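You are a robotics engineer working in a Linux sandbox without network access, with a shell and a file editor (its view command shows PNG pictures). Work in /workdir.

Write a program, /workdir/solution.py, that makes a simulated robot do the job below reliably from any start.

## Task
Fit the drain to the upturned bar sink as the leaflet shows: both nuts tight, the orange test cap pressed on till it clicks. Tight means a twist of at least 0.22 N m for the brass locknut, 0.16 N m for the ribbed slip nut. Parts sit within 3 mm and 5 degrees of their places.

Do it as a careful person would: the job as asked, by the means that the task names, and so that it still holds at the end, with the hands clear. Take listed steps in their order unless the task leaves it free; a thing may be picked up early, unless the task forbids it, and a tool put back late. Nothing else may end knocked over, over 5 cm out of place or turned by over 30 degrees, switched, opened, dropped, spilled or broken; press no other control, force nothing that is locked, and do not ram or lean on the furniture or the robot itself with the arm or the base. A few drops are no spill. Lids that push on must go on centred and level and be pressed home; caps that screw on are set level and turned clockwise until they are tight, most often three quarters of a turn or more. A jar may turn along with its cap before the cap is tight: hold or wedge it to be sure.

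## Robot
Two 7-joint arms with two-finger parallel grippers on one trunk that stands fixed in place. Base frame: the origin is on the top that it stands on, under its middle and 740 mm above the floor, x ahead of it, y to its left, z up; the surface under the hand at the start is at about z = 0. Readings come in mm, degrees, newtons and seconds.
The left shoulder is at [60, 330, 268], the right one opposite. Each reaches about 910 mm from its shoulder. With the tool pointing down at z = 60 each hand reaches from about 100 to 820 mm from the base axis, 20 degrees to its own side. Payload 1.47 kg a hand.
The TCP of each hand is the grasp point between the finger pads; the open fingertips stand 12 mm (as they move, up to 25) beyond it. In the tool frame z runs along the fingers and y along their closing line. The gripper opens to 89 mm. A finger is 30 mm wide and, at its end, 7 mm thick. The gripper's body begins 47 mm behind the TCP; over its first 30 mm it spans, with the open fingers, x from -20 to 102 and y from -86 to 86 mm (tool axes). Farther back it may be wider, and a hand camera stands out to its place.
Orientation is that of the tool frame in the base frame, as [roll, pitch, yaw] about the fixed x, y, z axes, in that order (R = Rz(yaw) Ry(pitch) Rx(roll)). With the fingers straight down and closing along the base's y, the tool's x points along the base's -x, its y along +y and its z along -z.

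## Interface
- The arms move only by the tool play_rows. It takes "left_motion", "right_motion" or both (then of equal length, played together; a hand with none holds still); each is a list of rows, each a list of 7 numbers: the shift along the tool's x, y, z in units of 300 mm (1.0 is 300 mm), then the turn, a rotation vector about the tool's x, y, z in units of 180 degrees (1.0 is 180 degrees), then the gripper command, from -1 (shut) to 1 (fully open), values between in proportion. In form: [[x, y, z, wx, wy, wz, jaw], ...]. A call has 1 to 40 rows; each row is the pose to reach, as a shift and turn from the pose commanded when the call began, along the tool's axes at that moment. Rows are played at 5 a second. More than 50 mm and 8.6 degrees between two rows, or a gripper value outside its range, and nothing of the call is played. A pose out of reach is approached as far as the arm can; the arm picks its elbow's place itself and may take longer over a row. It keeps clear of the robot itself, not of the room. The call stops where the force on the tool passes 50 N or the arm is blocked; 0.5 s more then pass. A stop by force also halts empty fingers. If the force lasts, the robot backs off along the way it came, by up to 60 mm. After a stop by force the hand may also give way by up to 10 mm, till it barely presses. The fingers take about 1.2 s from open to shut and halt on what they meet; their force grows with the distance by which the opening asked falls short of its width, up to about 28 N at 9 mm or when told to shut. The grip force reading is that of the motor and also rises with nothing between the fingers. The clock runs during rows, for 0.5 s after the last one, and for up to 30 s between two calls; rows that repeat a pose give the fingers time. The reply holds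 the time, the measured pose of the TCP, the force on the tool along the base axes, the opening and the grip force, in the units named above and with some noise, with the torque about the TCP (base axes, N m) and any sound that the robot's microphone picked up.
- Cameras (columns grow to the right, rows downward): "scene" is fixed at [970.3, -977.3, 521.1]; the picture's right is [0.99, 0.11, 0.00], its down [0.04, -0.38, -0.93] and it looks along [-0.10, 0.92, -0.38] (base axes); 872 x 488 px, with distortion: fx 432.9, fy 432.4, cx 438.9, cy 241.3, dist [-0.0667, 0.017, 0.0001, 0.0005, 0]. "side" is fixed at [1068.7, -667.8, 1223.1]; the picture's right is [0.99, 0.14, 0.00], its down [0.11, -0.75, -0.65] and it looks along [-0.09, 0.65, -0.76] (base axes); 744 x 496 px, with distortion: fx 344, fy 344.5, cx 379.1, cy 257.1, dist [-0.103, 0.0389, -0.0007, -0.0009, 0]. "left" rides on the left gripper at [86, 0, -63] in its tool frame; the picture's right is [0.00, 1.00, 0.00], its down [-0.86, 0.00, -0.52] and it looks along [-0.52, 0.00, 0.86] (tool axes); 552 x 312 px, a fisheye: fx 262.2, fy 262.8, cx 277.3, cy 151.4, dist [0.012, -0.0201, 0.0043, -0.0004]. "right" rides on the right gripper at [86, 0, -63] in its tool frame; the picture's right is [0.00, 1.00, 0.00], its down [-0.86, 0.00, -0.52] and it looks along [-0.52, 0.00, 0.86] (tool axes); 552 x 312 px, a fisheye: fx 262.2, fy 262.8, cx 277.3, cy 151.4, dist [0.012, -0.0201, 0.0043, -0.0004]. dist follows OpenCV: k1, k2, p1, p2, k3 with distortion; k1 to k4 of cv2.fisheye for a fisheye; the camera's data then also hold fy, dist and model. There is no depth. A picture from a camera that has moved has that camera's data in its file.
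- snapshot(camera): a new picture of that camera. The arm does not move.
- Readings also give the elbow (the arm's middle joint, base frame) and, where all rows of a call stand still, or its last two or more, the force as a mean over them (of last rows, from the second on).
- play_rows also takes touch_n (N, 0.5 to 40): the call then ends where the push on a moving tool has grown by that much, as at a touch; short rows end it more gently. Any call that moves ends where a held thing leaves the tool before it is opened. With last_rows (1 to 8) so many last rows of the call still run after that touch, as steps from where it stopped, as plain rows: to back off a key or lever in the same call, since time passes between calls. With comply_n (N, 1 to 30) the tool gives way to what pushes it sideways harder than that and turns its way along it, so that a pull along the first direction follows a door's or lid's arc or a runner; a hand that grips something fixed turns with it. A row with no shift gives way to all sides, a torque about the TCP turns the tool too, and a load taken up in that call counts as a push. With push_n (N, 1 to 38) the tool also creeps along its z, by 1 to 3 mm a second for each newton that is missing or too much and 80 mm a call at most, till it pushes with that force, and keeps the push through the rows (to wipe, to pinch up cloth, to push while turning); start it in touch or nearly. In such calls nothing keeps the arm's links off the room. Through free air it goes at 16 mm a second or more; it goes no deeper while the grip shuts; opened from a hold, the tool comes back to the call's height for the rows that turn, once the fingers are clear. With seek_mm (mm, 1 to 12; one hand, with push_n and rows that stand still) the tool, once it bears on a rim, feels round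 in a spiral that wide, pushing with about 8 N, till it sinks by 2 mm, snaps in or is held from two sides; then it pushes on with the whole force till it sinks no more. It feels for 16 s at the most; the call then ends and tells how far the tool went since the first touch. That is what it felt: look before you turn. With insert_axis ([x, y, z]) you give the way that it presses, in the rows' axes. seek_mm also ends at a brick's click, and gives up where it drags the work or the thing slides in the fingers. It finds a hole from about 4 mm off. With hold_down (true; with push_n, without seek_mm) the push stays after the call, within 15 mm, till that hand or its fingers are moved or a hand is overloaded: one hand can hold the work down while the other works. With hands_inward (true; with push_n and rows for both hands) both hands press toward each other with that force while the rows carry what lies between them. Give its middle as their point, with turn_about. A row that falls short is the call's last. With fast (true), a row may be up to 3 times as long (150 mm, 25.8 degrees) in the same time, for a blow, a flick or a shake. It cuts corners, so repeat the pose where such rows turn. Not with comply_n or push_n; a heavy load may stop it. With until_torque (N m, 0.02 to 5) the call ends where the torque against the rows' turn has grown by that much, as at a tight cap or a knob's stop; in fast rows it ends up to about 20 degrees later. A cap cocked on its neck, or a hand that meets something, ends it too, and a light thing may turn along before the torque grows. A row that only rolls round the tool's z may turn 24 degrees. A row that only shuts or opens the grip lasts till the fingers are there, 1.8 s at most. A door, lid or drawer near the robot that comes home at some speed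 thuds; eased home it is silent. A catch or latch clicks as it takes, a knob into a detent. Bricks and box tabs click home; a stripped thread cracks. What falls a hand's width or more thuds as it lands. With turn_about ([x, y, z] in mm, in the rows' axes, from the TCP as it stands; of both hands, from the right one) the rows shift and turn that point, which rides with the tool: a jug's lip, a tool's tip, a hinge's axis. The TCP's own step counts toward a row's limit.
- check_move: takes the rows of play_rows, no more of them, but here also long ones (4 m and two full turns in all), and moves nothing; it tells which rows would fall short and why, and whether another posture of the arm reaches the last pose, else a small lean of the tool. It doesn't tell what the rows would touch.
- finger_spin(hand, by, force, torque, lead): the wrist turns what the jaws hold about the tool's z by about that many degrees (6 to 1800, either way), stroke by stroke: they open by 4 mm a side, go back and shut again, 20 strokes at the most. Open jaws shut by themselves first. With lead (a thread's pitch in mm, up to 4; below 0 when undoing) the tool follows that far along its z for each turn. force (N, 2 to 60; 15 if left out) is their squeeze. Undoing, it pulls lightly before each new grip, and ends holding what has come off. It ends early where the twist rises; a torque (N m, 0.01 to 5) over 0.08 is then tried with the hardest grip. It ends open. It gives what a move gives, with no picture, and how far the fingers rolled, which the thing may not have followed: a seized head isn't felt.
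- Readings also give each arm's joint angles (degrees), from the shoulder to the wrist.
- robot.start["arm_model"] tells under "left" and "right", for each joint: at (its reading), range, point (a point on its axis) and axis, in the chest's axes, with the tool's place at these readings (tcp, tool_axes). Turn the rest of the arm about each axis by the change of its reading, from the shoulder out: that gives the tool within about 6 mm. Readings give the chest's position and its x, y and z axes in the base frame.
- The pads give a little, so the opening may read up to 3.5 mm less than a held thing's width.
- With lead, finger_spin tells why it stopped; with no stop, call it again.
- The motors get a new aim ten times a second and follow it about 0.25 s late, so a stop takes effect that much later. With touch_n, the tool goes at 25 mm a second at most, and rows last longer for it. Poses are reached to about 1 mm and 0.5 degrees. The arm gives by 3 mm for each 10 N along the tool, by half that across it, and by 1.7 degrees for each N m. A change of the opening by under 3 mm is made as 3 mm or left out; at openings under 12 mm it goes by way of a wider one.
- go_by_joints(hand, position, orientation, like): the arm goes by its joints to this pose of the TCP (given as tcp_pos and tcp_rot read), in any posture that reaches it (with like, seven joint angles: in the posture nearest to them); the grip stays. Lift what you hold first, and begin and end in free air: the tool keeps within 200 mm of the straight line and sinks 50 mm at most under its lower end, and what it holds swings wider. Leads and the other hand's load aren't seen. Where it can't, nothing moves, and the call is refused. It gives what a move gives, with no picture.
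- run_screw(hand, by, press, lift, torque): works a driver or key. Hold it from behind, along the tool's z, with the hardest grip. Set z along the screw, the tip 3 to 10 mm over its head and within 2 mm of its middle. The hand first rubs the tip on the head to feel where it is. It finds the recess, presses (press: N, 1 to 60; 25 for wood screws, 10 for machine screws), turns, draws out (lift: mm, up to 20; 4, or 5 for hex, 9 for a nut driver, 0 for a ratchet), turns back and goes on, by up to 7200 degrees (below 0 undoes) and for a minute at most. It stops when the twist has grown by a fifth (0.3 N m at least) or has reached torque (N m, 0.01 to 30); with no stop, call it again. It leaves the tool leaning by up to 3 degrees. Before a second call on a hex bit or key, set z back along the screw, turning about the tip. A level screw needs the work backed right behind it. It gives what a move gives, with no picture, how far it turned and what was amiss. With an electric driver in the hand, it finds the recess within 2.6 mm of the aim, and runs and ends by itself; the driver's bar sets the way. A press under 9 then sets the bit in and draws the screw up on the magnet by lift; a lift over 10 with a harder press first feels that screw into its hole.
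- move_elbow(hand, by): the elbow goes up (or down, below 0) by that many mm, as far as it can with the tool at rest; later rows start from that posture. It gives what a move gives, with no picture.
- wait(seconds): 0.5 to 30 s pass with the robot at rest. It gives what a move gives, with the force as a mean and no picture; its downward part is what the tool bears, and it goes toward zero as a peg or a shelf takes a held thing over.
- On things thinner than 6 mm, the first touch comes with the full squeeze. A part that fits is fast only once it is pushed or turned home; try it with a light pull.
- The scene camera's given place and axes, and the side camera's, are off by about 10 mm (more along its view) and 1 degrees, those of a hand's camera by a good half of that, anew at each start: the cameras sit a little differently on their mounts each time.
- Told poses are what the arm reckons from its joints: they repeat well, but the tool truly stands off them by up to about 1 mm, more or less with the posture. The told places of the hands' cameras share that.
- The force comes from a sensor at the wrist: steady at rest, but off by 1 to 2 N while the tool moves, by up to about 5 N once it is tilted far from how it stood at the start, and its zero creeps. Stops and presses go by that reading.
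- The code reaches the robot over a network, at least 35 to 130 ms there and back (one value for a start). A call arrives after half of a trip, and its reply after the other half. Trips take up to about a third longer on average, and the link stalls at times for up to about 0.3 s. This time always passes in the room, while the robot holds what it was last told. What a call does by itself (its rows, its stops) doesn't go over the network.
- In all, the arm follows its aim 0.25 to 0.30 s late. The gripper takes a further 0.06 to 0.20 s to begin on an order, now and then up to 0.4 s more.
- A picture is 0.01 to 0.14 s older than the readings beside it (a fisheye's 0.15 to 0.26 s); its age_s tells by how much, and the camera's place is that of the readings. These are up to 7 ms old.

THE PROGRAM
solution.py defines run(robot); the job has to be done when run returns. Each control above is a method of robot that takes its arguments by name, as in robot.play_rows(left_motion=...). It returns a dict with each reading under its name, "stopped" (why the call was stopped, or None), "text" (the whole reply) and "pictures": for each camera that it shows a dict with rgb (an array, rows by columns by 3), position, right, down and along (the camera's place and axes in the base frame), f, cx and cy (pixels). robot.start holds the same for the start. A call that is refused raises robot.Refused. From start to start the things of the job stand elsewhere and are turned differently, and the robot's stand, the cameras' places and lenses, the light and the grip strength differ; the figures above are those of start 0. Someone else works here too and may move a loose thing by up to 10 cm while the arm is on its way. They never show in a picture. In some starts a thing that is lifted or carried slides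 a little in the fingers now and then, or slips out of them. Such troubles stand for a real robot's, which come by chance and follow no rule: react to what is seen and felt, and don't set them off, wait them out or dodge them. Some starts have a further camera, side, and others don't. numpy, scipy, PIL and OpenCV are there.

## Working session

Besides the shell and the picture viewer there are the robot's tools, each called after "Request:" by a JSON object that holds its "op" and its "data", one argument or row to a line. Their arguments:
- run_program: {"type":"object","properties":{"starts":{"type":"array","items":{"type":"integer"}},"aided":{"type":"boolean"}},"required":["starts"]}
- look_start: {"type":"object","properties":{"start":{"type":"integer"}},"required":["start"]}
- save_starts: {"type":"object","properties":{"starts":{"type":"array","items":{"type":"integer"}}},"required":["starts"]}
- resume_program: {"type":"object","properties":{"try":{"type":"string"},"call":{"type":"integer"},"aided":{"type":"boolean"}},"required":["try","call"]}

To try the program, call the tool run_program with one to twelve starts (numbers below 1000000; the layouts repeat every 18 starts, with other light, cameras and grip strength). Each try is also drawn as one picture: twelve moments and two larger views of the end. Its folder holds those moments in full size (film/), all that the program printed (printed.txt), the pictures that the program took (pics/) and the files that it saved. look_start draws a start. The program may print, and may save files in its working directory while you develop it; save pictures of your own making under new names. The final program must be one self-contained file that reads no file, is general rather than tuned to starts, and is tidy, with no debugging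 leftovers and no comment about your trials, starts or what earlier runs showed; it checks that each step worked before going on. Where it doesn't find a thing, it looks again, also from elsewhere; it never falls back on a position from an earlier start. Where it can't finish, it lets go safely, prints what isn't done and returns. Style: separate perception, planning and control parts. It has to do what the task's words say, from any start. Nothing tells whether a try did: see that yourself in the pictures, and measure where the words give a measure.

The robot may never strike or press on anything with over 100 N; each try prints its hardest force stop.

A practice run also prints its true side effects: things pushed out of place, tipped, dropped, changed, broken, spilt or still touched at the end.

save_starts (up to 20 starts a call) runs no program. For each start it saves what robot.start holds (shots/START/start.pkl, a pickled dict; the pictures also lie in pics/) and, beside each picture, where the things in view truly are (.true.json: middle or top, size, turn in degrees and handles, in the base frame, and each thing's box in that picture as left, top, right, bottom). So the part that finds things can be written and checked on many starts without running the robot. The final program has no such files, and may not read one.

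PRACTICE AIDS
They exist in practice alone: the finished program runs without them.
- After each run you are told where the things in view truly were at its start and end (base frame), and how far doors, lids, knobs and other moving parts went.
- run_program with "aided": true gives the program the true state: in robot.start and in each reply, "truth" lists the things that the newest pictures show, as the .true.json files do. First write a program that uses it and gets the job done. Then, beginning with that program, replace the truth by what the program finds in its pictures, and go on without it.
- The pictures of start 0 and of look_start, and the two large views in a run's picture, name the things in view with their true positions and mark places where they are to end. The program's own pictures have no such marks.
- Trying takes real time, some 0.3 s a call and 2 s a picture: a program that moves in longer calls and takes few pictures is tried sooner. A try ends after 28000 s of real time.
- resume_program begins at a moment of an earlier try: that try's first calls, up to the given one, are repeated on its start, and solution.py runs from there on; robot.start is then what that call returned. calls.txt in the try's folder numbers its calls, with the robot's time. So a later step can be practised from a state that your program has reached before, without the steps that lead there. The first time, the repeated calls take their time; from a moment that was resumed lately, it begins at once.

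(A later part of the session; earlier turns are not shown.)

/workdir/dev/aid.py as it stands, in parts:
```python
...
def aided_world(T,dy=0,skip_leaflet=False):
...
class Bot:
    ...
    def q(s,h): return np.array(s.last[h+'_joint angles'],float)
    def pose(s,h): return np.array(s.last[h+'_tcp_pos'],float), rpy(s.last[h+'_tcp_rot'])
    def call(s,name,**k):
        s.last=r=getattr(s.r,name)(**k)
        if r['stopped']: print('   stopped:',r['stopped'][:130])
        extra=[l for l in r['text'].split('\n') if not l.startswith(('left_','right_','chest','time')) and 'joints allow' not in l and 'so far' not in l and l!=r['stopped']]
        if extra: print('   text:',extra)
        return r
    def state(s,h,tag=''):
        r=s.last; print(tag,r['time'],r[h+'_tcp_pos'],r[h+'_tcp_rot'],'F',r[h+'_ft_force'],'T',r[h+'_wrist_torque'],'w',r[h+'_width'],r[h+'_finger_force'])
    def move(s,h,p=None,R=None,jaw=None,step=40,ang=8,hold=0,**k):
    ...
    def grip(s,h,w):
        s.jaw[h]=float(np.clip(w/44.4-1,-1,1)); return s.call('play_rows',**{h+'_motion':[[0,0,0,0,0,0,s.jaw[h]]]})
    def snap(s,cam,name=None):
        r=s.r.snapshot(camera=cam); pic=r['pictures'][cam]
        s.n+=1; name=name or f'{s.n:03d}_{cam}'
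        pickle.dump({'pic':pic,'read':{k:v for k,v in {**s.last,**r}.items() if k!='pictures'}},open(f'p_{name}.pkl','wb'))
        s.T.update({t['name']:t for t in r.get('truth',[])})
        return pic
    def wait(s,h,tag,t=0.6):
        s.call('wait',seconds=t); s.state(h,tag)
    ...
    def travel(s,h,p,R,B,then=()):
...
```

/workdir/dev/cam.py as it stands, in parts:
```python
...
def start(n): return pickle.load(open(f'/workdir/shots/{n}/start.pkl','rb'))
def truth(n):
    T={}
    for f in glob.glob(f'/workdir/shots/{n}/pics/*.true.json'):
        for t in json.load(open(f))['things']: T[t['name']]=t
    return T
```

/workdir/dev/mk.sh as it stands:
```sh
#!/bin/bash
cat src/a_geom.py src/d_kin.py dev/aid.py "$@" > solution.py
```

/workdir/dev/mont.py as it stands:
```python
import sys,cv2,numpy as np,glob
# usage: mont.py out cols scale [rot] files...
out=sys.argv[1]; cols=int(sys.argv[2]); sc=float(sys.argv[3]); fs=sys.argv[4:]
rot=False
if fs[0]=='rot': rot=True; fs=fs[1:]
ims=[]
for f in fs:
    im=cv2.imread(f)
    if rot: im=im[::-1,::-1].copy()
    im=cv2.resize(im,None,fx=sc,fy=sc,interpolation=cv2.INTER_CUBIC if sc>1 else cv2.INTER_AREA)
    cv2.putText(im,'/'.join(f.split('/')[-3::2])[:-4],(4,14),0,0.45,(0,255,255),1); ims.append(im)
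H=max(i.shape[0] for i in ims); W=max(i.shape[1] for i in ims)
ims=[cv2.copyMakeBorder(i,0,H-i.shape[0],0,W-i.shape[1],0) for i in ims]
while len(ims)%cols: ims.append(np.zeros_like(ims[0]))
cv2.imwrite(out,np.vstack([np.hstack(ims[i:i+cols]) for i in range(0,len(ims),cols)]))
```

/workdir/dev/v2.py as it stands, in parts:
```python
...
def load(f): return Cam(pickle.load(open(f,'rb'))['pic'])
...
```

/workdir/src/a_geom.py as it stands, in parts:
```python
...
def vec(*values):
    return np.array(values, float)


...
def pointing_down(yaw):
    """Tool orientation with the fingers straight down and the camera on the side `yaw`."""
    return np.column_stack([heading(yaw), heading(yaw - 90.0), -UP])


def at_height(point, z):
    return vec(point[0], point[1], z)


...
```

```bash
cd /workdir; python3 - <<'E'
import sys; sys.path.insert(0,'dev')
from cam import *
for s in range(18):
    T=truth(s); st=start(s)
    f=lambda n:('%4d,%4d,%2d t%-2d'%(*T[n]['centre'],T[n]['tilt']) if n in T else '      -         ')
    L=T['leaflet']; P=T.get('pipe board',{'centre':[0,0],'yaw':0})
    print('%2d'%s,'W',f('tailpiece washer'),'T',f('flanged tailpiece'),'S',f('ribbed slip nut'),'C',f('test cap'),'| P %d,%d y%d'%(*P['centre'][:2],P['yaw']),'L %d,%d y%d'%(*L['centre'][:2],L['yaw']),'K %d,%d'%tuple(T['upturned bar sink']['centre'][:2]),np.round(st['left_joint angles'][:4]).astype(int),np.round(st['right_joint angles'][:3]).astype(int))
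E
```

```text
 0 W  474, 485, 6 t0  T  472, 310,47 t0  S  633, 443, 9 t0  C  346, 393,10 t0  | P 490,360 y90 L 199,-36 y90 K 492,37 [ 19 -47  11 141] [37 -8  4]
 1 W  584, 227, 8 t8  T  318, 363,17 t92 S  610, 446, 9 t0  C  543, 315,19 t0  | P 467,308 y96 L 190,51 y88 K 479,4 [ 20 -46  10 136] [ 43 -16   5]
 2 W  373, 339, 6 t0  T  350, 439,38 t0  S  554, 548, 9 t0  C  634, 412,10 t0  | P 0,0 y0 L 197,28 y90 K 493,123 [ 21 -40  -2 122] [33 12 10]
 3 W  400, 307, 6 t0  T  510, 258,17 t92 S  367, 418, 9 t0  C  618, 353,16 t18 | P 517,399 y80 L 179,-22 y95 K 497,12 [ 17 -40   3 131] [ 53 -18 -15]
 4 W  680,  70, 6 t0  T  476, 290,17 t92 S  718, 267,15 t15 C  588, 177,19 t0  | P 0,0 y0 L 281,324 y46 K 420,36 [ 71 -38 -28 116] [ 75 -41 -51]
 5 W  386, 319,11 t28 T  549, 218,17 t92 S  635, 463, 9 t0  C  467, 263,16 t18 | P 490,360 y90 L 192,26 y89 K 512,29 [  4 -40   4 152] [ 40 -12  -1]
 6 W  503, 228, 6 t0  T  557, 467,38 t0  S  350, 413, 9 t0  C  528, 395,19 t0  | P 490,360 y90 L 187,-16 y91 K 479,42 [ 20 -48  10 142] [28  5  9]
 7 W  349, 229, 6 t0  T  426, 484,17 t92 S  606, 267,13 t11 C  632, 356,10 t0  | P 490,360 y90 L 212,-58 y84 K 516,9 [-88 -42  25 134] [ 38 -11   1]
 8 W  496, 395,15 t0  T  350, 403,17 t92 S  349, 297, 9 t0  C  632, 344,10 t0  | P 0,0 y0 L 215,-10 y90 K 498,78 [ 17 -40   1 122] [38 -4  4]
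 9 W  624, 468, 6 t0  T  393, 527,17 t92 S  529, 482,18 t0  C  494, 262,10 t0  | P 0,0 y0 L 197,-42 y87 K 497,30 [-40 -50  32 120] [ 43 -13  -4]
10 W  376, 274, 6 t0  T  419, 507,18 t92 S  623, 234, 9 t0  C  554, 492,10 t0  | P 0,0 y0 L 170,-30 y87 K 476,30 [ 20 -40  10 125] [ 57 -21 -19]
11 W  543, 307,15 t0  T  440, 341,47 t0  S  533, 378,18 t0  C  364, 303,16 t18 | P 486,320 y68 L 193,-4 y85 K 491,17 [ 21 -41  -1 128] [ 54 -18 -16]
12 W  402, 423,15 t0  T  627, 347,38 t0  S  481, 550,14 t14 C  406, 276,10 t0  | P 0,0 y0 L 182,42 y91 K 514,72 [ 13 -39   4 124] [37 -8  4]
13 W  621, 299,17 t6  T  370, 237,38 t0  S  388, 424, 9 t0  C  634, 405,19 t0  | P 0,0 y0 L 194,67 y88 K 498,9 [ 12 -38   4 121] [ 44 -13  -5]
14 W  349, 469, 6 t0  T  439, 374,47 t0  S  631, 447, 9 t0  C  484, 522,10 t0  | P 488,403 y89 L 175,33 y87 K 481,107 [ 28 -47   4 139] [ 46 -14  -7]
15 W  626, 371, 6 t0  T  627, 492,38 t0  S  492, 491, 9 t0  C  370, 394,19 t0  | P 462,332 y93 L 181,-12 y96 K 472,13 [ 21 -47   8 133] [ 4  6 26]
16 W  523, 548, 6 t0  T  531, 281,38 t0  S  629, 502, 9 t0  C  368, 297,10 t0  | P 490,410 y90 L 200,-9 y96 K 490,89 [ 32 -44  -9 140] [ 42 -16   5]
17 W  674, 416,11 t27 T  702, 100,38 t0  S  588, 155, 9 t0  C  714, 367,19 t0  | P 0,0 y0 L 277,303 y49 K 438,35 [ 54 -32 -19 124] [112 -46 -74]
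```

```bash
cd /workdir; python3 - <<'E'
import sys; sys.path.insert(0,'dev')
from cam import *
st=start(0)
print(st['arm_model']['left']['range'])
print(open('runs/010_start0/calls.txt').read()[-300:])
r=pickle.load(open('runs/010_start0/p_010_right.pkl','rb'))['read']; print({k:v for k,v in r.items() if k not in('truth','text')})
E
cat > dev/x4.py <<'E'
def tip(w): return 12+np.sqrt(55**2-(35.5-(89-w)/2)**2)-42
def run(robot):
    b=Bot(robot); T=b.T; h='right'; S=vec(492,37,0); B=aided_world(T)
    b.move(h,at_height(S,200),pointing_down(60))
    for n,w,zt,p,yaw in (('friction ring',54,22,vec(544,-308,0),101),('brass locknut',0,26.5,vec(452,-255,0),78.5)):
        R=pointing_down(yaw)
        b.move(h,at_height(p,200),R)
        b.move(h,at_height(p,70),R,jaw=75/44.4-1)
        b.move(h,at_height(p,zt+21-(4 if w else 4.5)),R,step=15,touch_n=6); b.state(h,'down')
        b.grip(h,w)
        b.move(h,at_height(p,200),R)
        R=pointing_down(60)
        b.move(h,at_height(S,200),R); b.move(h,at_height(S,175),R); b.snap(h)
        b.move(h,at_height(S,110),R,touch_n=4,step=5); b.wait(h,'rest'); b.snap(h)
        if 'nut' in n: break
        b.grip(h,72); b.move(h,at_height(S,175),R,hold=2); b.snap(h); print(b.T[n]); b.move(h,at_height(S,200),R)
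    print(b.T[n],b.q(h))
    b.call('finger_spin',hand=h,by=1800,force=20,torque=0.32,lead=2.1); b.state(h,'spin'); b.snap(h); print(b.T[n],b.T['upturned bar sink']['yaw'],b.q(h))
    b.jaw[h]=b.last[h+'_width']/44.4-1
    b.move(h,at_height(S,190)); b.snap(h); b.move(h,at_height(S,240),pointing_down(60)); b.snap(h)
    b.travel('right',[450,-300,300],pointing_down(20),B)
    b.travel('left',[520,380,280],pointing_down(0),B)
E
dev/mk.sh dev/x4.py; tail -3 runs/011_start0/calls.txt
```

```text
[[-175.0, 175.0], [-116.0, 118.0], [-175.0, 175.0], [-3.0, 181.0], [-175.0, 175.0], [-95.0, 178.0], [-175.0, 175.0]]
5 59.3 s play_rows
46 61.0 s play_rows
47 63.1 s play_rows
48 64.6 s play_rows
49 66.8 s play_rows
50 67.8 s play_rows
51 70.6 s play_rows
52 71.8 s wait
53 71.9 s snapshot
54 91.5 s finger_spin
55 91.6 s snapshot
56 119.7 s finger_spin
57 119.8 s snapshot
58 148.5 s finger_spin
59 148.6 s snapshot

{'stopped': None, 'time': 148.5, 'left_tcp_pos': [263.0, 183.1, 308.0], 'left_tcp_rot': [179.9, -0.2, -179.8], 'left_ft_force': [-0.2, 0.2, 0.0], 'left_mean force': [-0.24, 0.2, -0.06], 'left_wrist_torque': [-0.01, -0.04, 0.0], 'left_width': 88.8, 'left_finger_force': 0.0, 'left_joint angles': [19.4, -46.8, 10.9, 140.9, 7.9, 85.6, -153.6], 'left_elbow': [-111.0, 380.1, 506.0], 'right_tcp_pos': [492.8, 36.3, 129.6], 'right_tcp_rot': [-179.7, -0.5, -120.3], 'right_ft_force': [0.3, -0.4, 0.0], 'right_mean force': [-0.5, -0.45, 0.35], 'right_wrist_torque': [0.06, 0.03, 0.0], 'right_width': 72.0, 'right_finger_force': 0.1, 'right_joint angles': [61.5, 26.5, -24.5, 100.9, 12.4, 55.8, 152.5], 'right_elbow': [162.0, -187.7, 508.9], 'chest position': [-0.0, -0.2, 267.9], 'chest axes': [[1.0, 0.0, 0.0], [0.0, 1.0, 0.0], [0.0, 0.0, 1.0]], 'fingers rolled': 360.0, 'strokes': 3, 'taken':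 ''}
30 34.4 s wait
31 34.5 s snapshot
32 35.6 s play_rows
```

Request:
{"op": "resume_program", "data": {
  "try": "011_start0",
  "call": 32,
  "aided": true
}}

```text
start 0: the program ran to its end; ended at 182 s after 42 calls; force stops 0; side effects: none; picture: runs/012_start0/film.png
truly, at the start (base frame, mm): upturned bar sink middle [492.0, 37.0, 70.0], turned -74.0 degrees; rubber gasket middle [609.0, -223.0, 23.0], turned 101.0 degrees; friction ring middle [544.0, -308.0, 22.0], turned 101.0 degrees; tailpiece washer middle [474.0, 485.0, 6.0], turned 35.0 degrees; flanged tailpiece middle [472.0, 310.0, 47.0], turned 163.0 degrees; brass locknut middle [452.0, -255.0, 27.0], turned 101.0 degrees; ribbed slip nut middle [633.0, 443.0, 9.0], turned -54.0 degrees; test cap middle [346.0, 393.0, 10.0], turned -162.0 degrees; leaflet middle [199.0, -36.0, 133.0], turned 90.0 degrees; pipe board middle [490.0, 360.0, 15.0], turned 90.0 degrees; ring board middle [537.0, -273.0, 11.0], turned 101.0 degrees
truly, at the end (base frame, mm): upturned bar sink middle [492.0, 37.0, 70.0], turned -74.0 degrees; rubber gasket middle [493.0, 36.0, 102.0], turned 62.0 degrees; friction ring middle [492.0, 37.0, 105.0], turned 61.0 degrees; tailpiece washer middle [474.0, 485.0, 6.0], turned 35.0 degrees; flanged tailpiece middle [472.0, 310.0, 47.0], turned 163.0 degrees; brass locknut middle [492.0, 37.0, 114.0], turned 60.0 degrees; ribbed slip nut middle [633.0, 443.0, 9.0], turned -54.0 degrees; test cap middle [346.0, 393.0, 10.0], turned -162.0 degrees; pipe board middle [490.0, 360.0, 15.0], turned 90.0 degrees; ring board middle [537.0, -273.0, 11.0], turned 101.0 degrees; leaflet middle [253.0, -48.0, 133.0], turned 95.0 degrees
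down 43.0 [544.1, -307.7, 38.8] [-180.0, -0.1, 101.0] F [-0.1, -0.5, 0.0] T [0.07, -0.03, 0.01] w 75.6 0.0
   stopped: stopped in row 13 (right hand): the force on the tool changed by as much as was asked; the commanded pose now lies on the row's li
rest 56.2 [491.9, 37.6, 125.0] [179.8, -0.1, 60.2] F [-0.1, -0.3, 0.6] T [-0.01, -0.04, -0.01] w 59.9 16.0
{'name': 'friction ring', 'centre': [492.0, 38.0, 105.0], 'size': [60.0, 60.0, 2.0], 'yaw': 61.0, 'tilt': 0, 'foot_top_z': [104.0, 106.0]}
down 65.6 [452.4, -254.9, 43.1] [179.8, -0.3, 78.4] F [-0.1, -0.4, 0.1] T [0.05, -0.02, 0.0] w 75.3 0.0
   stopped: stopped in row 10 (right hand): the force on the tool changed by as much as was asked; the commanded pose now lies on the row's li
rest 76.6 [491.9, 36.7, 136.5] [179.9, 0.2, 59.9] F [0.1, 0.0, 0.4] T [0.02, 0.03, 0.02] w 57.1 27.5
{'name': 'brass locknut', 'centre': [492.0, 37.0, 120.0], 'size': [62.0, 62.0, 11.0], 'yaw': 83.0, 'tilt': 0, 'foot_top_z': [115.0, 126.0]} [ 44.5  23.7  -4.8 101.1   2.1  55.4 -20.9]
   text: ['fingers rolled: 1110.0', 'strokes: 7']
spin 142.7 [491.6, 36.7, 130.4] [179.8, 0.2, -141.9] F [0.2, -0.1, 0.1] T [0.03, 0.02, 0.01] w 72.0 0.1
{'name': 'brass locknut', 'centre': [492.0, 37.0, 114.0], 'size': [62.0, 62.0, 11.0], 'yaw': 61.0, 'tilt': 0, 'foot_top_z': [108.0, 119.0]} -74.0 [ 58.   25.2 -20.4 101.8  10.8  54.6 175.1]
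   text: ['right hand out of reach, approached as far as the arm can: row 5 (row 5: joint 7 at its end (1 is at the shoulder); short by 2.0 mm and 6.0 degrees)', 'the right upper arm leant on something, up to 10 N']
travel right [450, -300, 300] clear 78.82240673976757 margin 25 1
travel left [520, 380, 280] clear 5.138768886329203 margin 8 4
```

```bash
cd /workdir; cat runs/012_start0/calls.txt | sed -n '50,62p'; ls runs/012_start0; python3 - <<'E'
import pickle,glob
r=pickle.load(open('runs/012_start0/p_006_right.pkl','rb'))['read']; print({k:v for k,v in r.items() if k not in('truth',) and not k.startswith('left')})
E
cd runs/012_start0/pics; python3 ../../../dev/mont.py /workdir/pics/m.png 2 1.6 rot $(ls *right.png | tail -4)
```

```text
50 63.9 s play_rows
51 65.6 s play_rows
52 67.6 s play_rows
53 69.1 s play_rows
54 71.5 s play_rows
55 72.5 s play_rows
56 72.7 s snapshot
57 75.4 s play_rows
58 76.6 s wait
59 76.7 s snapshot
60 142.7 s finger_spin
61 142.8 s snapshot
62 143.9 s play_rows
calls.txt
film
film.png
p_001_right.pkl
p_002_right.pkl
p_003_right.pkl
p_004_right.pkl
p_005_right.pkl
p_006_right.pkl
p_007_right.pkl
p_008_right.pkl
pics
printed.txt
solution.py
{'stopped': None, 'text': 'taken', 'time': 142.7, 'right_tcp_pos': [491.6, 36.7, 130.4], 'right_tcp_rot': [179.8, 0.2, -141.9], 'right_ft_force': [0.2, -0.1, 0.1], 'right_mean force': [0.08, -0.24, 0.19], 'right_wrist_torque': [0.03, 0.02, 0.01], 'right_width': 72.0, 'right_finger_force': 0.1, 'right_joint angles': [58.0, 25.2, -20.4, 101.8, 10.8, 54.6, 175.1], 'right_elbow': [165.0, -195.9, 511.9], 'chest position': [-0.0, -0.2, 267.9], 'chest axes': [[1.0, 0.0, 0.0], [0.0, 1.0, 0.0], [0.0, 0.0, 1.0]], 'fingers rolled': 1110.0, 'strokes': 7, 'taken': ''}
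```

View /workdir/pics/m.png

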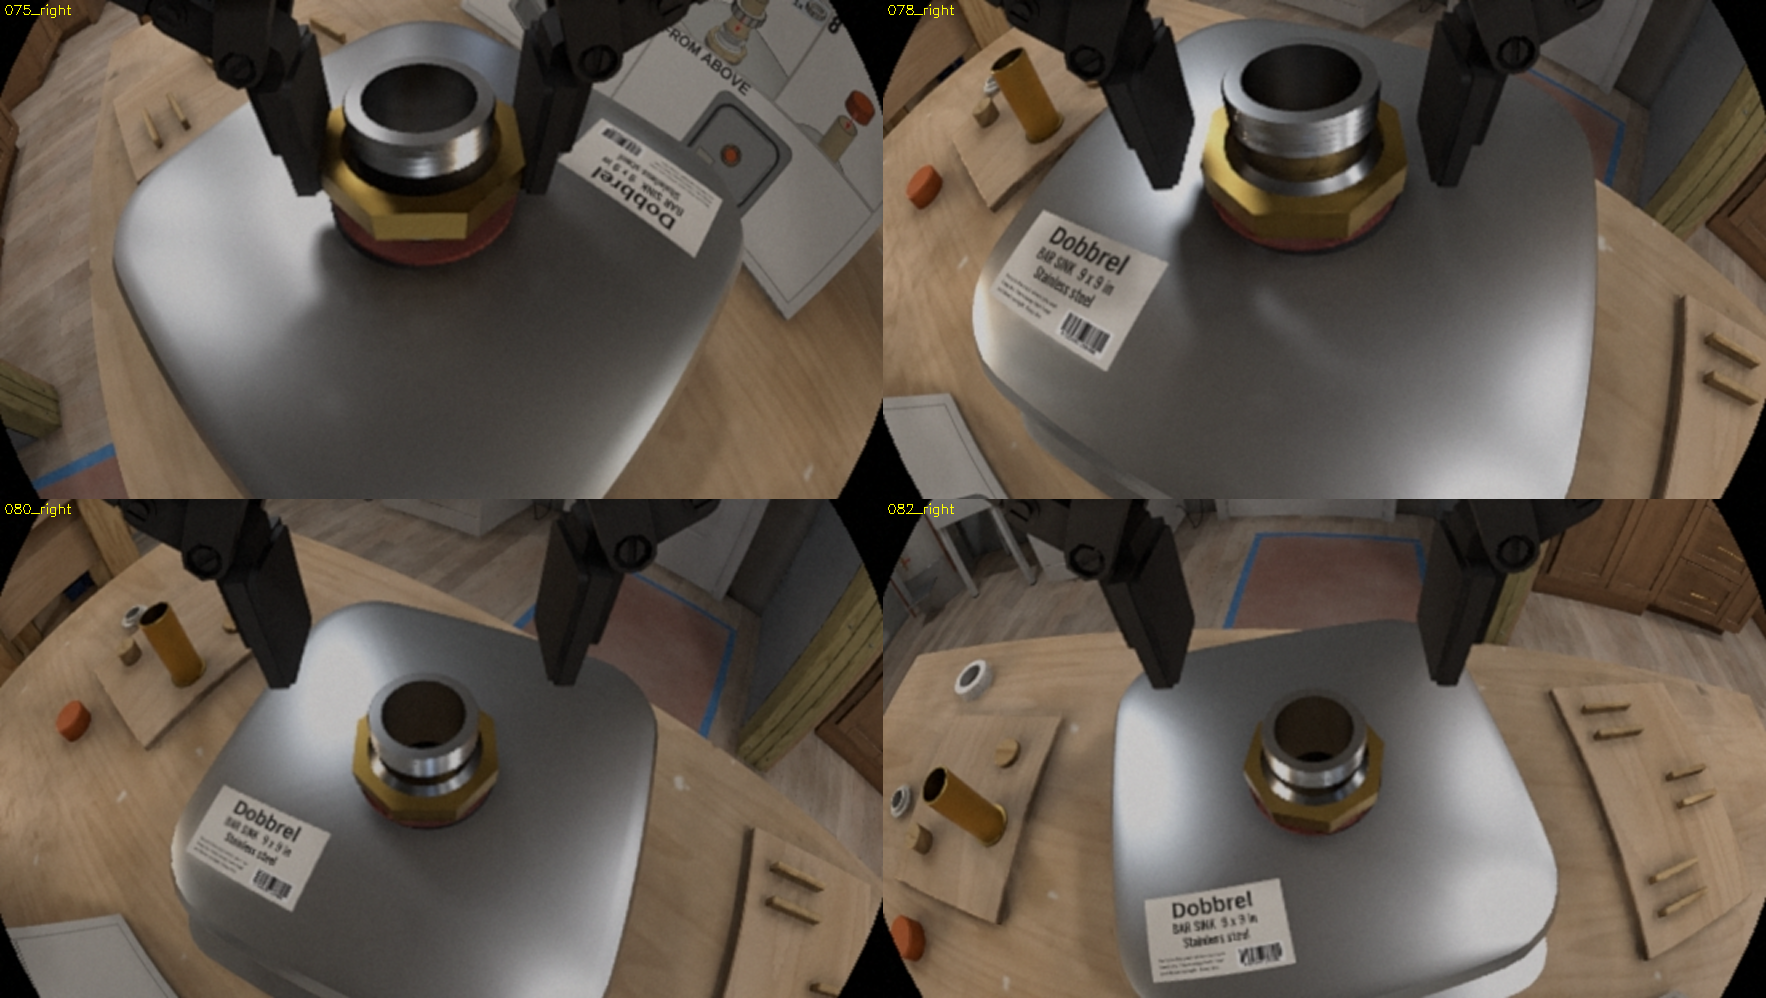

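```bash
cd /workdir; cat > dev/x4.py <<'E'
def run(robot):
    b=Bot(robot); T=b.T; h='right'; S=vec(492,37,0)
    def roll(deg,dz,**k):
        n=int(np.ceil(abs(deg)/k.pop('per',22.5)))
        return b.call('play_rows',**{h+'_motion':[[0,0,dz*(i+1)/n/300,0,0,deg*(i+1)/n/180,b.jaw[h]] for i in range(n)]},**k)
    b.jaw[h]=72/44.4-1
    roll(-135-22.5-45+21,0); b.state(h,'back'); print(b.q(h))
    for i in range(6):
        b.grip(h,0); b.state(h,'grip')
        r=roll(135,0.8,until_torque=0.15,per=8); b.state(h,'turn'); print(b.q(h))
        if r['stopped']: break
        b.grip(h,72); roll(-135,0)
    b.wait(h,'rest'); b.snap(h); print(b.T['brass locknut'],b.T['upturned bar sink']['yaw'])
    for i in range(8):
        r=roll(3,0.02); b.wait(h,'more'); 
        if abs(b.last[h+'_wrist_torque'][2])>0.5: break
    b.snap(h); print(b.T['brass locknut'],b.T['upturned bar sink']['yaw'])
E
dev/mk.sh dev/x4.py
```

```text
(no output)
```

Request:
{"op": "resume_program", "data": {
  "try": "012_start0",
  "call": 61,
  "aided": true
}}

```text
start 0: the program ran to its end; ended at 188 s after 30 calls; force stops 0; side effects: drain locknut is still touched; picture: runs/013_start0/film.png
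truly, at the start (base frame, mm): upturned bar sink middle [492.0, 37.0, 70.0], turned -74.0 degrees; rubber gasket middle [609.0, -223.0, 23.0], turned 101.0 degrees; friction ring middle [544.0, -308.0, 22.0], turned 101.0 degrees; tailpiece washer middle [474.0, 485.0, 6.0], turned 35.0 degrees; flanged tailpiece middle [472.0, 310.0, 47.0], turned 163.0 degrees; brass locknut middle [452.0, -255.0, 27.0], turned 101.0 degrees; ribbed slip nut middle [633.0, 443.0, 9.0], turned -54.0 degrees; test cap middle [346.0, 393.0, 10.0], turned -162.0 degrees; leaflet middle [199.0, -36.0, 133.0], turned 90.0 degrees; pipe board middle [490.0, 360.0, 15.0], turned 90.0 degrees; ring board middle [537.0, -273.0, 11.0], turned 101.0 degrees
truly, at the end (base frame, mm): upturned bar sink middle [491.0, 35.0, 70.0], turned -90.0 degrees; rubber gasket middle [492.0, 35.0, 102.0], turned 45.0 degrees; friction ring middle [491.0, 36.0, 105.0], turned 43.0 degrees; tailpiece washer middle [474.0, 485.0, 6.0], turned 35.0 degrees; flanged tailpiece middle [472.0, 310.0, 47.0], turned 163.0 degrees; brass locknut middle [491.0, 35.0, 111.0], turned 59.0 degrees; ribbed slip nut middle [633.0, 443.0, 9.0], turned -54.0 degrees; test cap middle [346.0, 393.0, 10.0], turned -162.0 degrees; leaflet middle [199.0, -36.0, 133.0], turned 90.0 degrees; ring board middle [537.0, -273.0, 11.0], turned 101.0 degrees; pipe board middle [490.0, 360.0, 15.0], turned 90.0 degrees
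back 145.3 [491.5, 35.6, 130.4] [180.0, 0.1, 39.9] F [0.2, -0.2, 0.2] T [0.02, 0.02, 0.0] w 71.7 0.0
[ 32.1  24.2   9.4 101.8  -4.7  54.5   3.5]
grip 147.3 [491.7, 36.6, 131.0] [-179.9, 0.1, 39.8] F [0.9, 1.2, 0.1] T [0.13, -0.2, -0.01] w 57.1 27.1
turn 151.4 [491.5, 36.6, 130.2] [-179.9, 0.2, -95.4] F [-1.6, -0.9, 1.0] T [0.11, -0.21, 0.03] w 57.1 27.5
[ 50.   24.2 -11.1 102.    5.7  54.  131.9]
grip 156.6 [491.8, 36.8, 129.8] [179.9, -0.1, 39.8] F [0.8, 3.0, 0.1] T [0.17, -0.19, 0.02] w 57.1 27.0
turn 160.6 [491.6, 36.0, 128.6] [179.7, -0.2, -95.4] F [-2.5, -3.7, 1.5] T [0.08, -0.26, 0.02] w 57.1 28.0
[ 50.9  24.7 -12.1 101.5   6.2  54.7 131.6]
grip 165.9 [491.4, 36.3, 128.9] [-180.0, 0.1, 39.6] F [1.2, 1.0, 0.4] T [-0.23, 0.03, -0.01] w 57.1 27.7
   stopped: stopped in row 11 (right hand): the torque grew by the amount asked; the commanded pose is now the measured one
turn 168.6 [491.2, 36.5, 128.6] [-180.0, 0.2, -31.4] F [-1.1, -0.4, 0.1] T [0.55, -0.4, -0.15] w 57.1 27.7
[ 41.   24.1  -0.9 101.9   0.7  54.   71.3]
rest 169.9 [491.2, 36.3, 128.5] [180.0, 0.2, -31.0] F [0.3, 0.2, -0.1] T [0.38, -0.29, 0.09] w 57.1 27.7
{'name': 'brass locknut', 'centre': [491.0, 36.0, 111.0], 'size': [62.0, 62.0, 11.0], 'yaw': 81.0, 'tilt': 0, 'foot_top_z': [106.0, 117.0]} -74.0
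more 172.1 [490.9, 36.2, 128.2] [179.8, 0.2, -33.8] F [-1.1, -1.2, 1.5] T [-0.3, 0.37, 0.14] w 57.1 27.6
more 174.2 [491.0, 36.4, 128.3] [179.7, 0.2, -36.7] F [0.1, -0.4, 0.2] T [-0.35, 0.51, 0.21] w 57.1 27.6
more 176.2 [490.8, 36.8, 128.3] [179.8, 0.2, -39.6] F [-1.1, -1.2, 2.1] T [-0.08, 0.31, 0.45] w 57.1 27.5
more 178.4 [490.7, 36.8, 128.2] [179.8, 0.2, -42.3] F [-0.2, 0.1, 1.4] T [-0.28, 0.51, 0.4] w 57.7 27.8
more 180.4 [491.7, 36.9, 128.4] [179.8, 0.2, -45.3] F [-0.2, -0.6, 0.0] T [-0.26, 0.53, 0.41] w 57.7 28.0
more 183.3 [491.2, 36.0, 128.3] [180.0, 0.3, -48.4] F [-1.6, 1.2, 0.0] T [0.33, -0.6, 0.3] w 57.7 27.8
more 185.6 [491.5, 35.3, 128.2] [179.9, 0.3, -51.3] F [1.5, -0.3, 0.2] T [-0.1, 0.18, 0.23] w 57.7 27.6
more 187.7 [491.1, 35.5, 128.0] [179.9, 0.3, -54.0] F [-1.3, 0.7, 0.1] T [0.25, -0.64, 0.39] w 57.7 27.8
{'name': 'brass locknut', 'centre': [491.0, 35.0, 111.0], 'size': [62.0, 62.0, 11.0], 'yaw': 59.0, 'tilt': 0, 'foot_top_z': [106.0, 117.0]} -90.0
```

```bash
cd /workdir; cat > dev/x4.py <<'E'
def run(robot):
    b=Bot(robot); T=b.T; h='right'; S=vec(492,37,0)
    def roll(deg,dz,**k):
        n=int(np.ceil(abs(deg)/k.pop('per',22.5)))
        return b.call('play_rows',**{h+'_motion':[[0,0,dz*(i+1)/n/300,0,0,deg*(i+1)/n/180,b.jaw[h]] for i in range(n)]},**k)
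    def tz(tag):
        v=[robot.wait(seconds=0.5)[h+'_wrist_torque'][2] for _ in range(6)]; b.snap(h)
        print(tag,v,'nut',b.T['brass locknut']['yaw'],'sink',b.T['upturned bar sink']['yaw'],b.last[h+'_tcp_rot'][2],b.last[h+'_ft_force'])
    b.jaw[h]=72/44.4-1
    roll(-180,0)
    r=b.call('finger_spin',hand=h,by=720,force=20,torque=0.32,lead=2.1); b.state(h,'spin'); print(r['text'][-400:]); tz('after spin')
    b.jaw[h]=72/44.4-1
    print(b.q(h))
    roll(-90,0); b.grip(h,0); tz('grip')
    for i in range(7):
        r=roll(3,0.0,push_n=12); tz('more')
E
dev/mk.sh dev/x4.py
```

```text
(no output)
```

Request:
{"op": "resume_program", "data": {
  "try": "012_start0",
  "call": 61,
  "aided": true
}}

```text
start 0: the program ran to its end; ended at 253 s after 74 calls; force stops 0; side effects: drain friction is still touched; drain locknut is still touched; picture: runs/014_start0/film.png
truly, at the start (base frame, mm): upturned bar sink middle [492.0, 37.0, 70.0], turned -74.0 degrees; rubber gasket middle [609.0, -223.0, 23.0], turned 101.0 degrees; friction ring middle [544.0, -308.0, 22.0], turned 101.0 degrees; tailpiece washer middle [474.0, 485.0, 6.0], turned 35.0 degrees; flanged tailpiece middle [472.0, 310.0, 47.0], turned 163.0 degrees; brass locknut middle [452.0, -255.0, 27.0], turned 101.0 degrees; ribbed slip nut middle [633.0, 443.0, 9.0], turned -54.0 degrees; test cap middle [346.0, 393.0, 10.0], turned -162.0 degrees; leaflet middle [199.0, -36.0, 133.0], turned 90.0 degrees; pipe board middle [490.0, 360.0, 15.0], turned 90.0 degrees; ring board middle [537.0, -273.0, 11.0], turned 101.0 degrees
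truly, at the end (base frame, mm): upturned bar sink middle [493.0, 38.0, 70.0], turned -75.0 degrees; rubber gasket middle [494.0, 38.0, 102.0], turned 54.0 degrees; friction ring middle [493.0, 39.0, 105.0], turned 51.0 degrees; tailpiece washer middle [474.0, 485.0, 6.0], turned 35.0 degrees; flanged tailpiece middle [472.0, 310.0, 47.0], turned 163.0 degrees; brass locknut middle [493.0, 38.0, 111.0], turned 57.0 degrees; ribbed slip nut middle [633.0, 443.0, 9.0], turned -54.0 degrees; test cap middle [346.0, 393.0, 10.0], turned -162.0 degrees; leaflet middle [199.0, -36.0, 133.0], turned 90.0 degrees; ring board middle [537.0, -273.0, 11.0], turned 101.0 degrees; pipe board middle [490.0, 360.0, 15.0], turned 90.0 degrees
   stopped: the twist at the wrist rose to the torque asked for
   text: ['fingers rolled: 342.0', 'strokes: 5', 'stopped: the twist at the wrist rose to the torque asked for']
spin 181.5 [491.8, 35.7, 127.7] [-180.0, 0.0, 54.9] F [0.3, -0.4, -0.1] T [0.06, 0.02, 0.0] w 72.0 0.1
force: [0.11, -0.34, 0.04]
right_wrist_torque: [0.06, 0.02, 0.0]
right_width: 72.0
right_finger_force: 0.1
right_joint angles: [27.3, 24.8, 14.9, 102.0, -7.6, 54.2, -9.6]
right_elbow: [203.9, -240.9, 512.9]
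chest position: [-0.0, -0.2, 267.9]
chest axes: [[1.0, 0.0, 0.0], [0.0, 1.0, 0.0], [0.0, 0.0, 1.0]]
fingers rolled: 342.0
strokes: 5
stopped: the twist at the wrist rose to the torque asked for
after spin [0.0, 0.0, 0.0, 0.0, 0.0, 0.0] nut 76.0 sink -74.0 54.9 [0.3, -0.4, -0.1]
[ 27.3  24.8  14.9 102.   -7.6  54.2  -9.6]
grip [0.0, -0.1, -0.03, -0.08, 0.06, -0.1] nut 77.0 sink -74.0 144.4 [1.1, -1.5, 0.2]
more [0.22, 0.12, 0.13, 0.06, 0.03, 0.09] nut 75.0 sink -74.0 142.7 [-2.6, -3.1, 5.1]
more [0.22, 0.2, 0.19, 0.13, 0.11, 0.08] nut 72.0 sink -74.0 139.8 [-2.6, -2.0, 9.2]
more [0.4, 0.13, 0.11, 0.16, 0.13, 0.12] nut 69.0 sink -74.0 137.1 [-2.6, -3.1, 9.9]
more [0.32, 0.22, 0.18, 0.23, 0.01, 0.07] nut 66.0 sink -74.0 134.3 [-0.2, -0.3, 9.4]
more [0.53, 0.19, 0.13, 0.3, 0.01, -0.06] nut 63.0 sink -75.0 131.5 [-4.0, -3.2, 12.1]
more [0.43, 0.21, 0.27, 0.29, 0.22, 0.04] nut 60.0 sink -75.0 128.5 [0.2, -0.7, 10.5]
more [0.29, 0.18, 0.34, 0.27, 0.2, -0.05] nut 57.0 sink -75.0 125.7 [1.2, 0.0, 10.5]
```

```bash
cd /workdir; head -72 runs/014_start0/calls.txt | tail -12; cat > dev/x4.py <<'E'
def run(robot):
    b=Bot(robot); T=b.T; h='right'; S=vec(492,37,0)
    def roll(deg,dz,**k):
        n=int(np.ceil(abs(deg)/k.pop('per',22.5)))
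        return b.call('play_rows',**{h+'_motion':[[0,0,dz*(i+1)/n/300,0,0,deg*(i+1)/n/180,b.jaw[h]] for i in range(n)]},**k)
    b.jaw[h]=72/44.4-1
    roll(-90,0); b.move(h,vec(*b.pose(h)[0])+[0,0,1.5]); b.grip(h,0)
    for i in range(22):
        r=roll(6,0.0,per=1.5,push_n=22); r2=robot.wait(seconds=0.5)
        if i%2: b.snap(h)
        print(i,'T',r[h+'_wrist_torque'],r2[h+'_wrist_torque'][2],'F',r[h+'_ft_force'],'w',r[h+'_width'],r[h+'_tcp_pos'],r[h+'_tcp_rot'][2],*(('nut',b.T['brass locknut']['yaw'],'sink',b.T['upturned bar sink']['yaw']) if i%2 else ()))
E
dev/mk.sh dev/x4.py
```

```text
61 142.8 s snapshot
62 145.3 s play_rows
63 181.5 s finger_spin
64 182.6 s wait
65 183.7 s wait
66 184.9 s wait
67 186.0 s wait
68 187.1 s wait
69 188.2 s wait
70 188.4 s snapshot
71 189.8 s play_rows
72 192.0 s play_rows
```

Request:
{"op": "resume_program", "data": {
  "try": "014_start0",
  "call": 63,
  "aided": true
}}

```text
start 0: the program ran to its end; ended at 245 s after 58 calls; force stops 0; side effects: bar sink is still touched; drain gasket is still touched; drain friction is still touched; picture: runs/015_start0/film.png
truly, at the start (base frame, mm): upturned bar sink middle [492.0, 37.0, 70.0], turned -74.0 degrees; rubber gasket middle [609.0, -223.0, 23.0], turned 101.0 degrees; friction ring middle [544.0, -308.0, 22.0], turned 101.0 degrees; tailpiece washer middle [474.0, 485.0, 6.0], turned 35.0 degrees; flanged tailpiece middle [472.0, 310.0, 47.0], turned 163.0 degrees; brass locknut middle [452.0, -255.0, 27.0], turned 101.0 degrees; ribbed slip nut middle [633.0, 443.0, 9.0], turned -54.0 degrees; test cap middle [346.0, 393.0, 10.0], turned -162.0 degrees; leaflet middle [199.0, -36.0, 133.0], turned 90.0 degrees; pipe board middle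 [490.0, 360.0, 15.0], turned 90.0 degrees; ring board middle [537.0, -273.0, 11.0], turned 101.0 degrees
truly, at the end (base frame, mm): upturned bar sink middle [495.0, 40.0, 70.0], turned -76.0 degrees; rubber gasket middle [495.0, 39.0, 102.0], turned 49.0 degrees; friction ring middle [495.0, 40.0, 105.0], turned 46.0 degrees; tailpiece washer middle [474.0, 485.0, 6.0], turned 35.0 degrees; flanged tailpiece middle [472.0, 310.0, 47.0], turned 163.0 degrees; brass locknut middle [495.0, 40.0, 111.0], turned 39.0 degrees; ribbed slip nut middle [633.0, 443.0, 9.0], turned -54.0 degrees; test cap middle [346.0, 393.0, 10.0], turned -162.0 degrees; leaflet middle [199.0, -36.0, 133.0], turned 90.0 degrees; ring board middle [537.0, -273.0, 11.0], turned 101.0 degrees; pipe board middle [490.0, 360.0, 15.0], turned 90.0 degrees
0 T [-0.11, 0.06, 0.42] 0.33 F [-6.9, -6.4, 19.7] w 57.1 [492.6, 36.6, 126.9] 139.8
1 T [0.04, -0.1, 0.66] 0.29 F [-5.8, -7.0, 20.3] w 57.1 [493.1, 37.0, 126.8] 134.2 nut 67.0 sink -75.0
2 T [0.0, -0.31, 0.65] 0.53 F [-4.7, -4.7, 18.2] w 57.7 [493.9, 37.6, 126.7] 128.4
3 T [-0.09, 0.1, 0.95] 0.4 F [-4.4, -5.3, 22.4] w 57.7 [494.0, 37.7, 126.8] 122.6 nut 55.0 sink -75.0
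4 T [-0.22, 0.17, 1.0] 0.6 F [-3.2, -4.8, 22.1] w 57.7 [494.0, 37.7, 126.8] 117.0
5 T [-0.19, 0.19, 1.09] 0.66 F [-4.3, -5.1, 22.2] w 57.7 [494.3, 37.8, 126.7] 111.0 nut 44.0 sink -75.0
6 T [-0.04, -0.26, 0.6] 0.39 F [-4.0, -4.6, 17.0] w 59.1 [493.9, 37.9, 124.3] 103.8
7 T [-0.04, -0.2, 0.57] 0.49 F [-6.0, -3.6, 20.4] w 60.5 [493.6, 39.9, 123.0] 98.1 nut 40.0 sink -75.0
8 T [-0.22, 0.3, 0.39] 0.34 F [-1.6, 2.6, 18.8] w 61.3 [493.9, 41.8, 121.2] 92.2
9 T [-0.33, 0.81, 0.74] 0.51 F [-4.0, -4.3, 24.3] w 61.9 [494.0, 39.0, 120.5] 86.3 nut 40.0 sink -75.0
10 T [-0.28, 0.94, 0.49] 0.18 F [-3.4, -6.0, 23.1] w 61.6 [494.2, 37.5, 120.7] 79.9
11 T [-0.15, 0.45, 0.65] 0.51 F [-5.6, -7.2, 21.8] w 61.3 [494.2, 36.6, 121.0] 74.2 nut 40.0 sink -76.0
12 T [-0.19, 0.34, 0.67] 0.62 F [-3.9, -5.0, 20.6] w 60.8 [494.7, 37.9, 120.9] 68.2
13 T [-0.18, 0.37, 0.48] 0.45 F [-3.5, -3.9, 21.4] w 60.5 [494.7, 38.8, 121.1] 61.9 nut 39.0 sink -76.0
14 T [-0.34, 0.24, 0.83] 0.91 F [-2.2, -2.8, 21.9] w 60.5 [495.0, 39.1, 121.2] 56.9
15 T [-0.47, 0.39, 1.29] 0.72 F [-4.3, -3.0, 21.9] w 60.8 [494.5, 38.9, 121.0] 50.8 nut 39.0 sink -76.0
16 T [-0.42, 0.07, 0.23] 0.13 F [-4.5, 0.4, 20.8] w 61.6 [494.6, 39.2, 120.8] 43.8
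17 T [-0.73, -0.06, 0.25] 0.5 F [-0.9, 0.4, 23.6] w 61.9 [495.6, 40.1, 120.9] 37.6 nut 39.0 sink -76.0
18 T [0.31, 0.59, 0.02] -0.52 F [-0.8, -0.3, 23.9] w 61.3 [495.9, 40.1, 121.0] 30.9
19 T [-0.79, 0.01, 0.57] -0.32 F [-1.0, 2.3, 21.7] w 60.8 [495.5, 39.8, 121.1] 26.1 nut 39.0 sink -76.0
20 T [-0.44, 0.1, 0.69] 0.42 F [1.1, 1.3, 21.1] w 60.8 [497.3, 40.5, 121.2] 19.9
21 T [-0.64, 0.01, 0.55] 0.4 F [2.0, 1.9, 21.6] w 59.9 [497.7, 40.4, 121.4] 14.1 nut 39.0 sink -76.0
```

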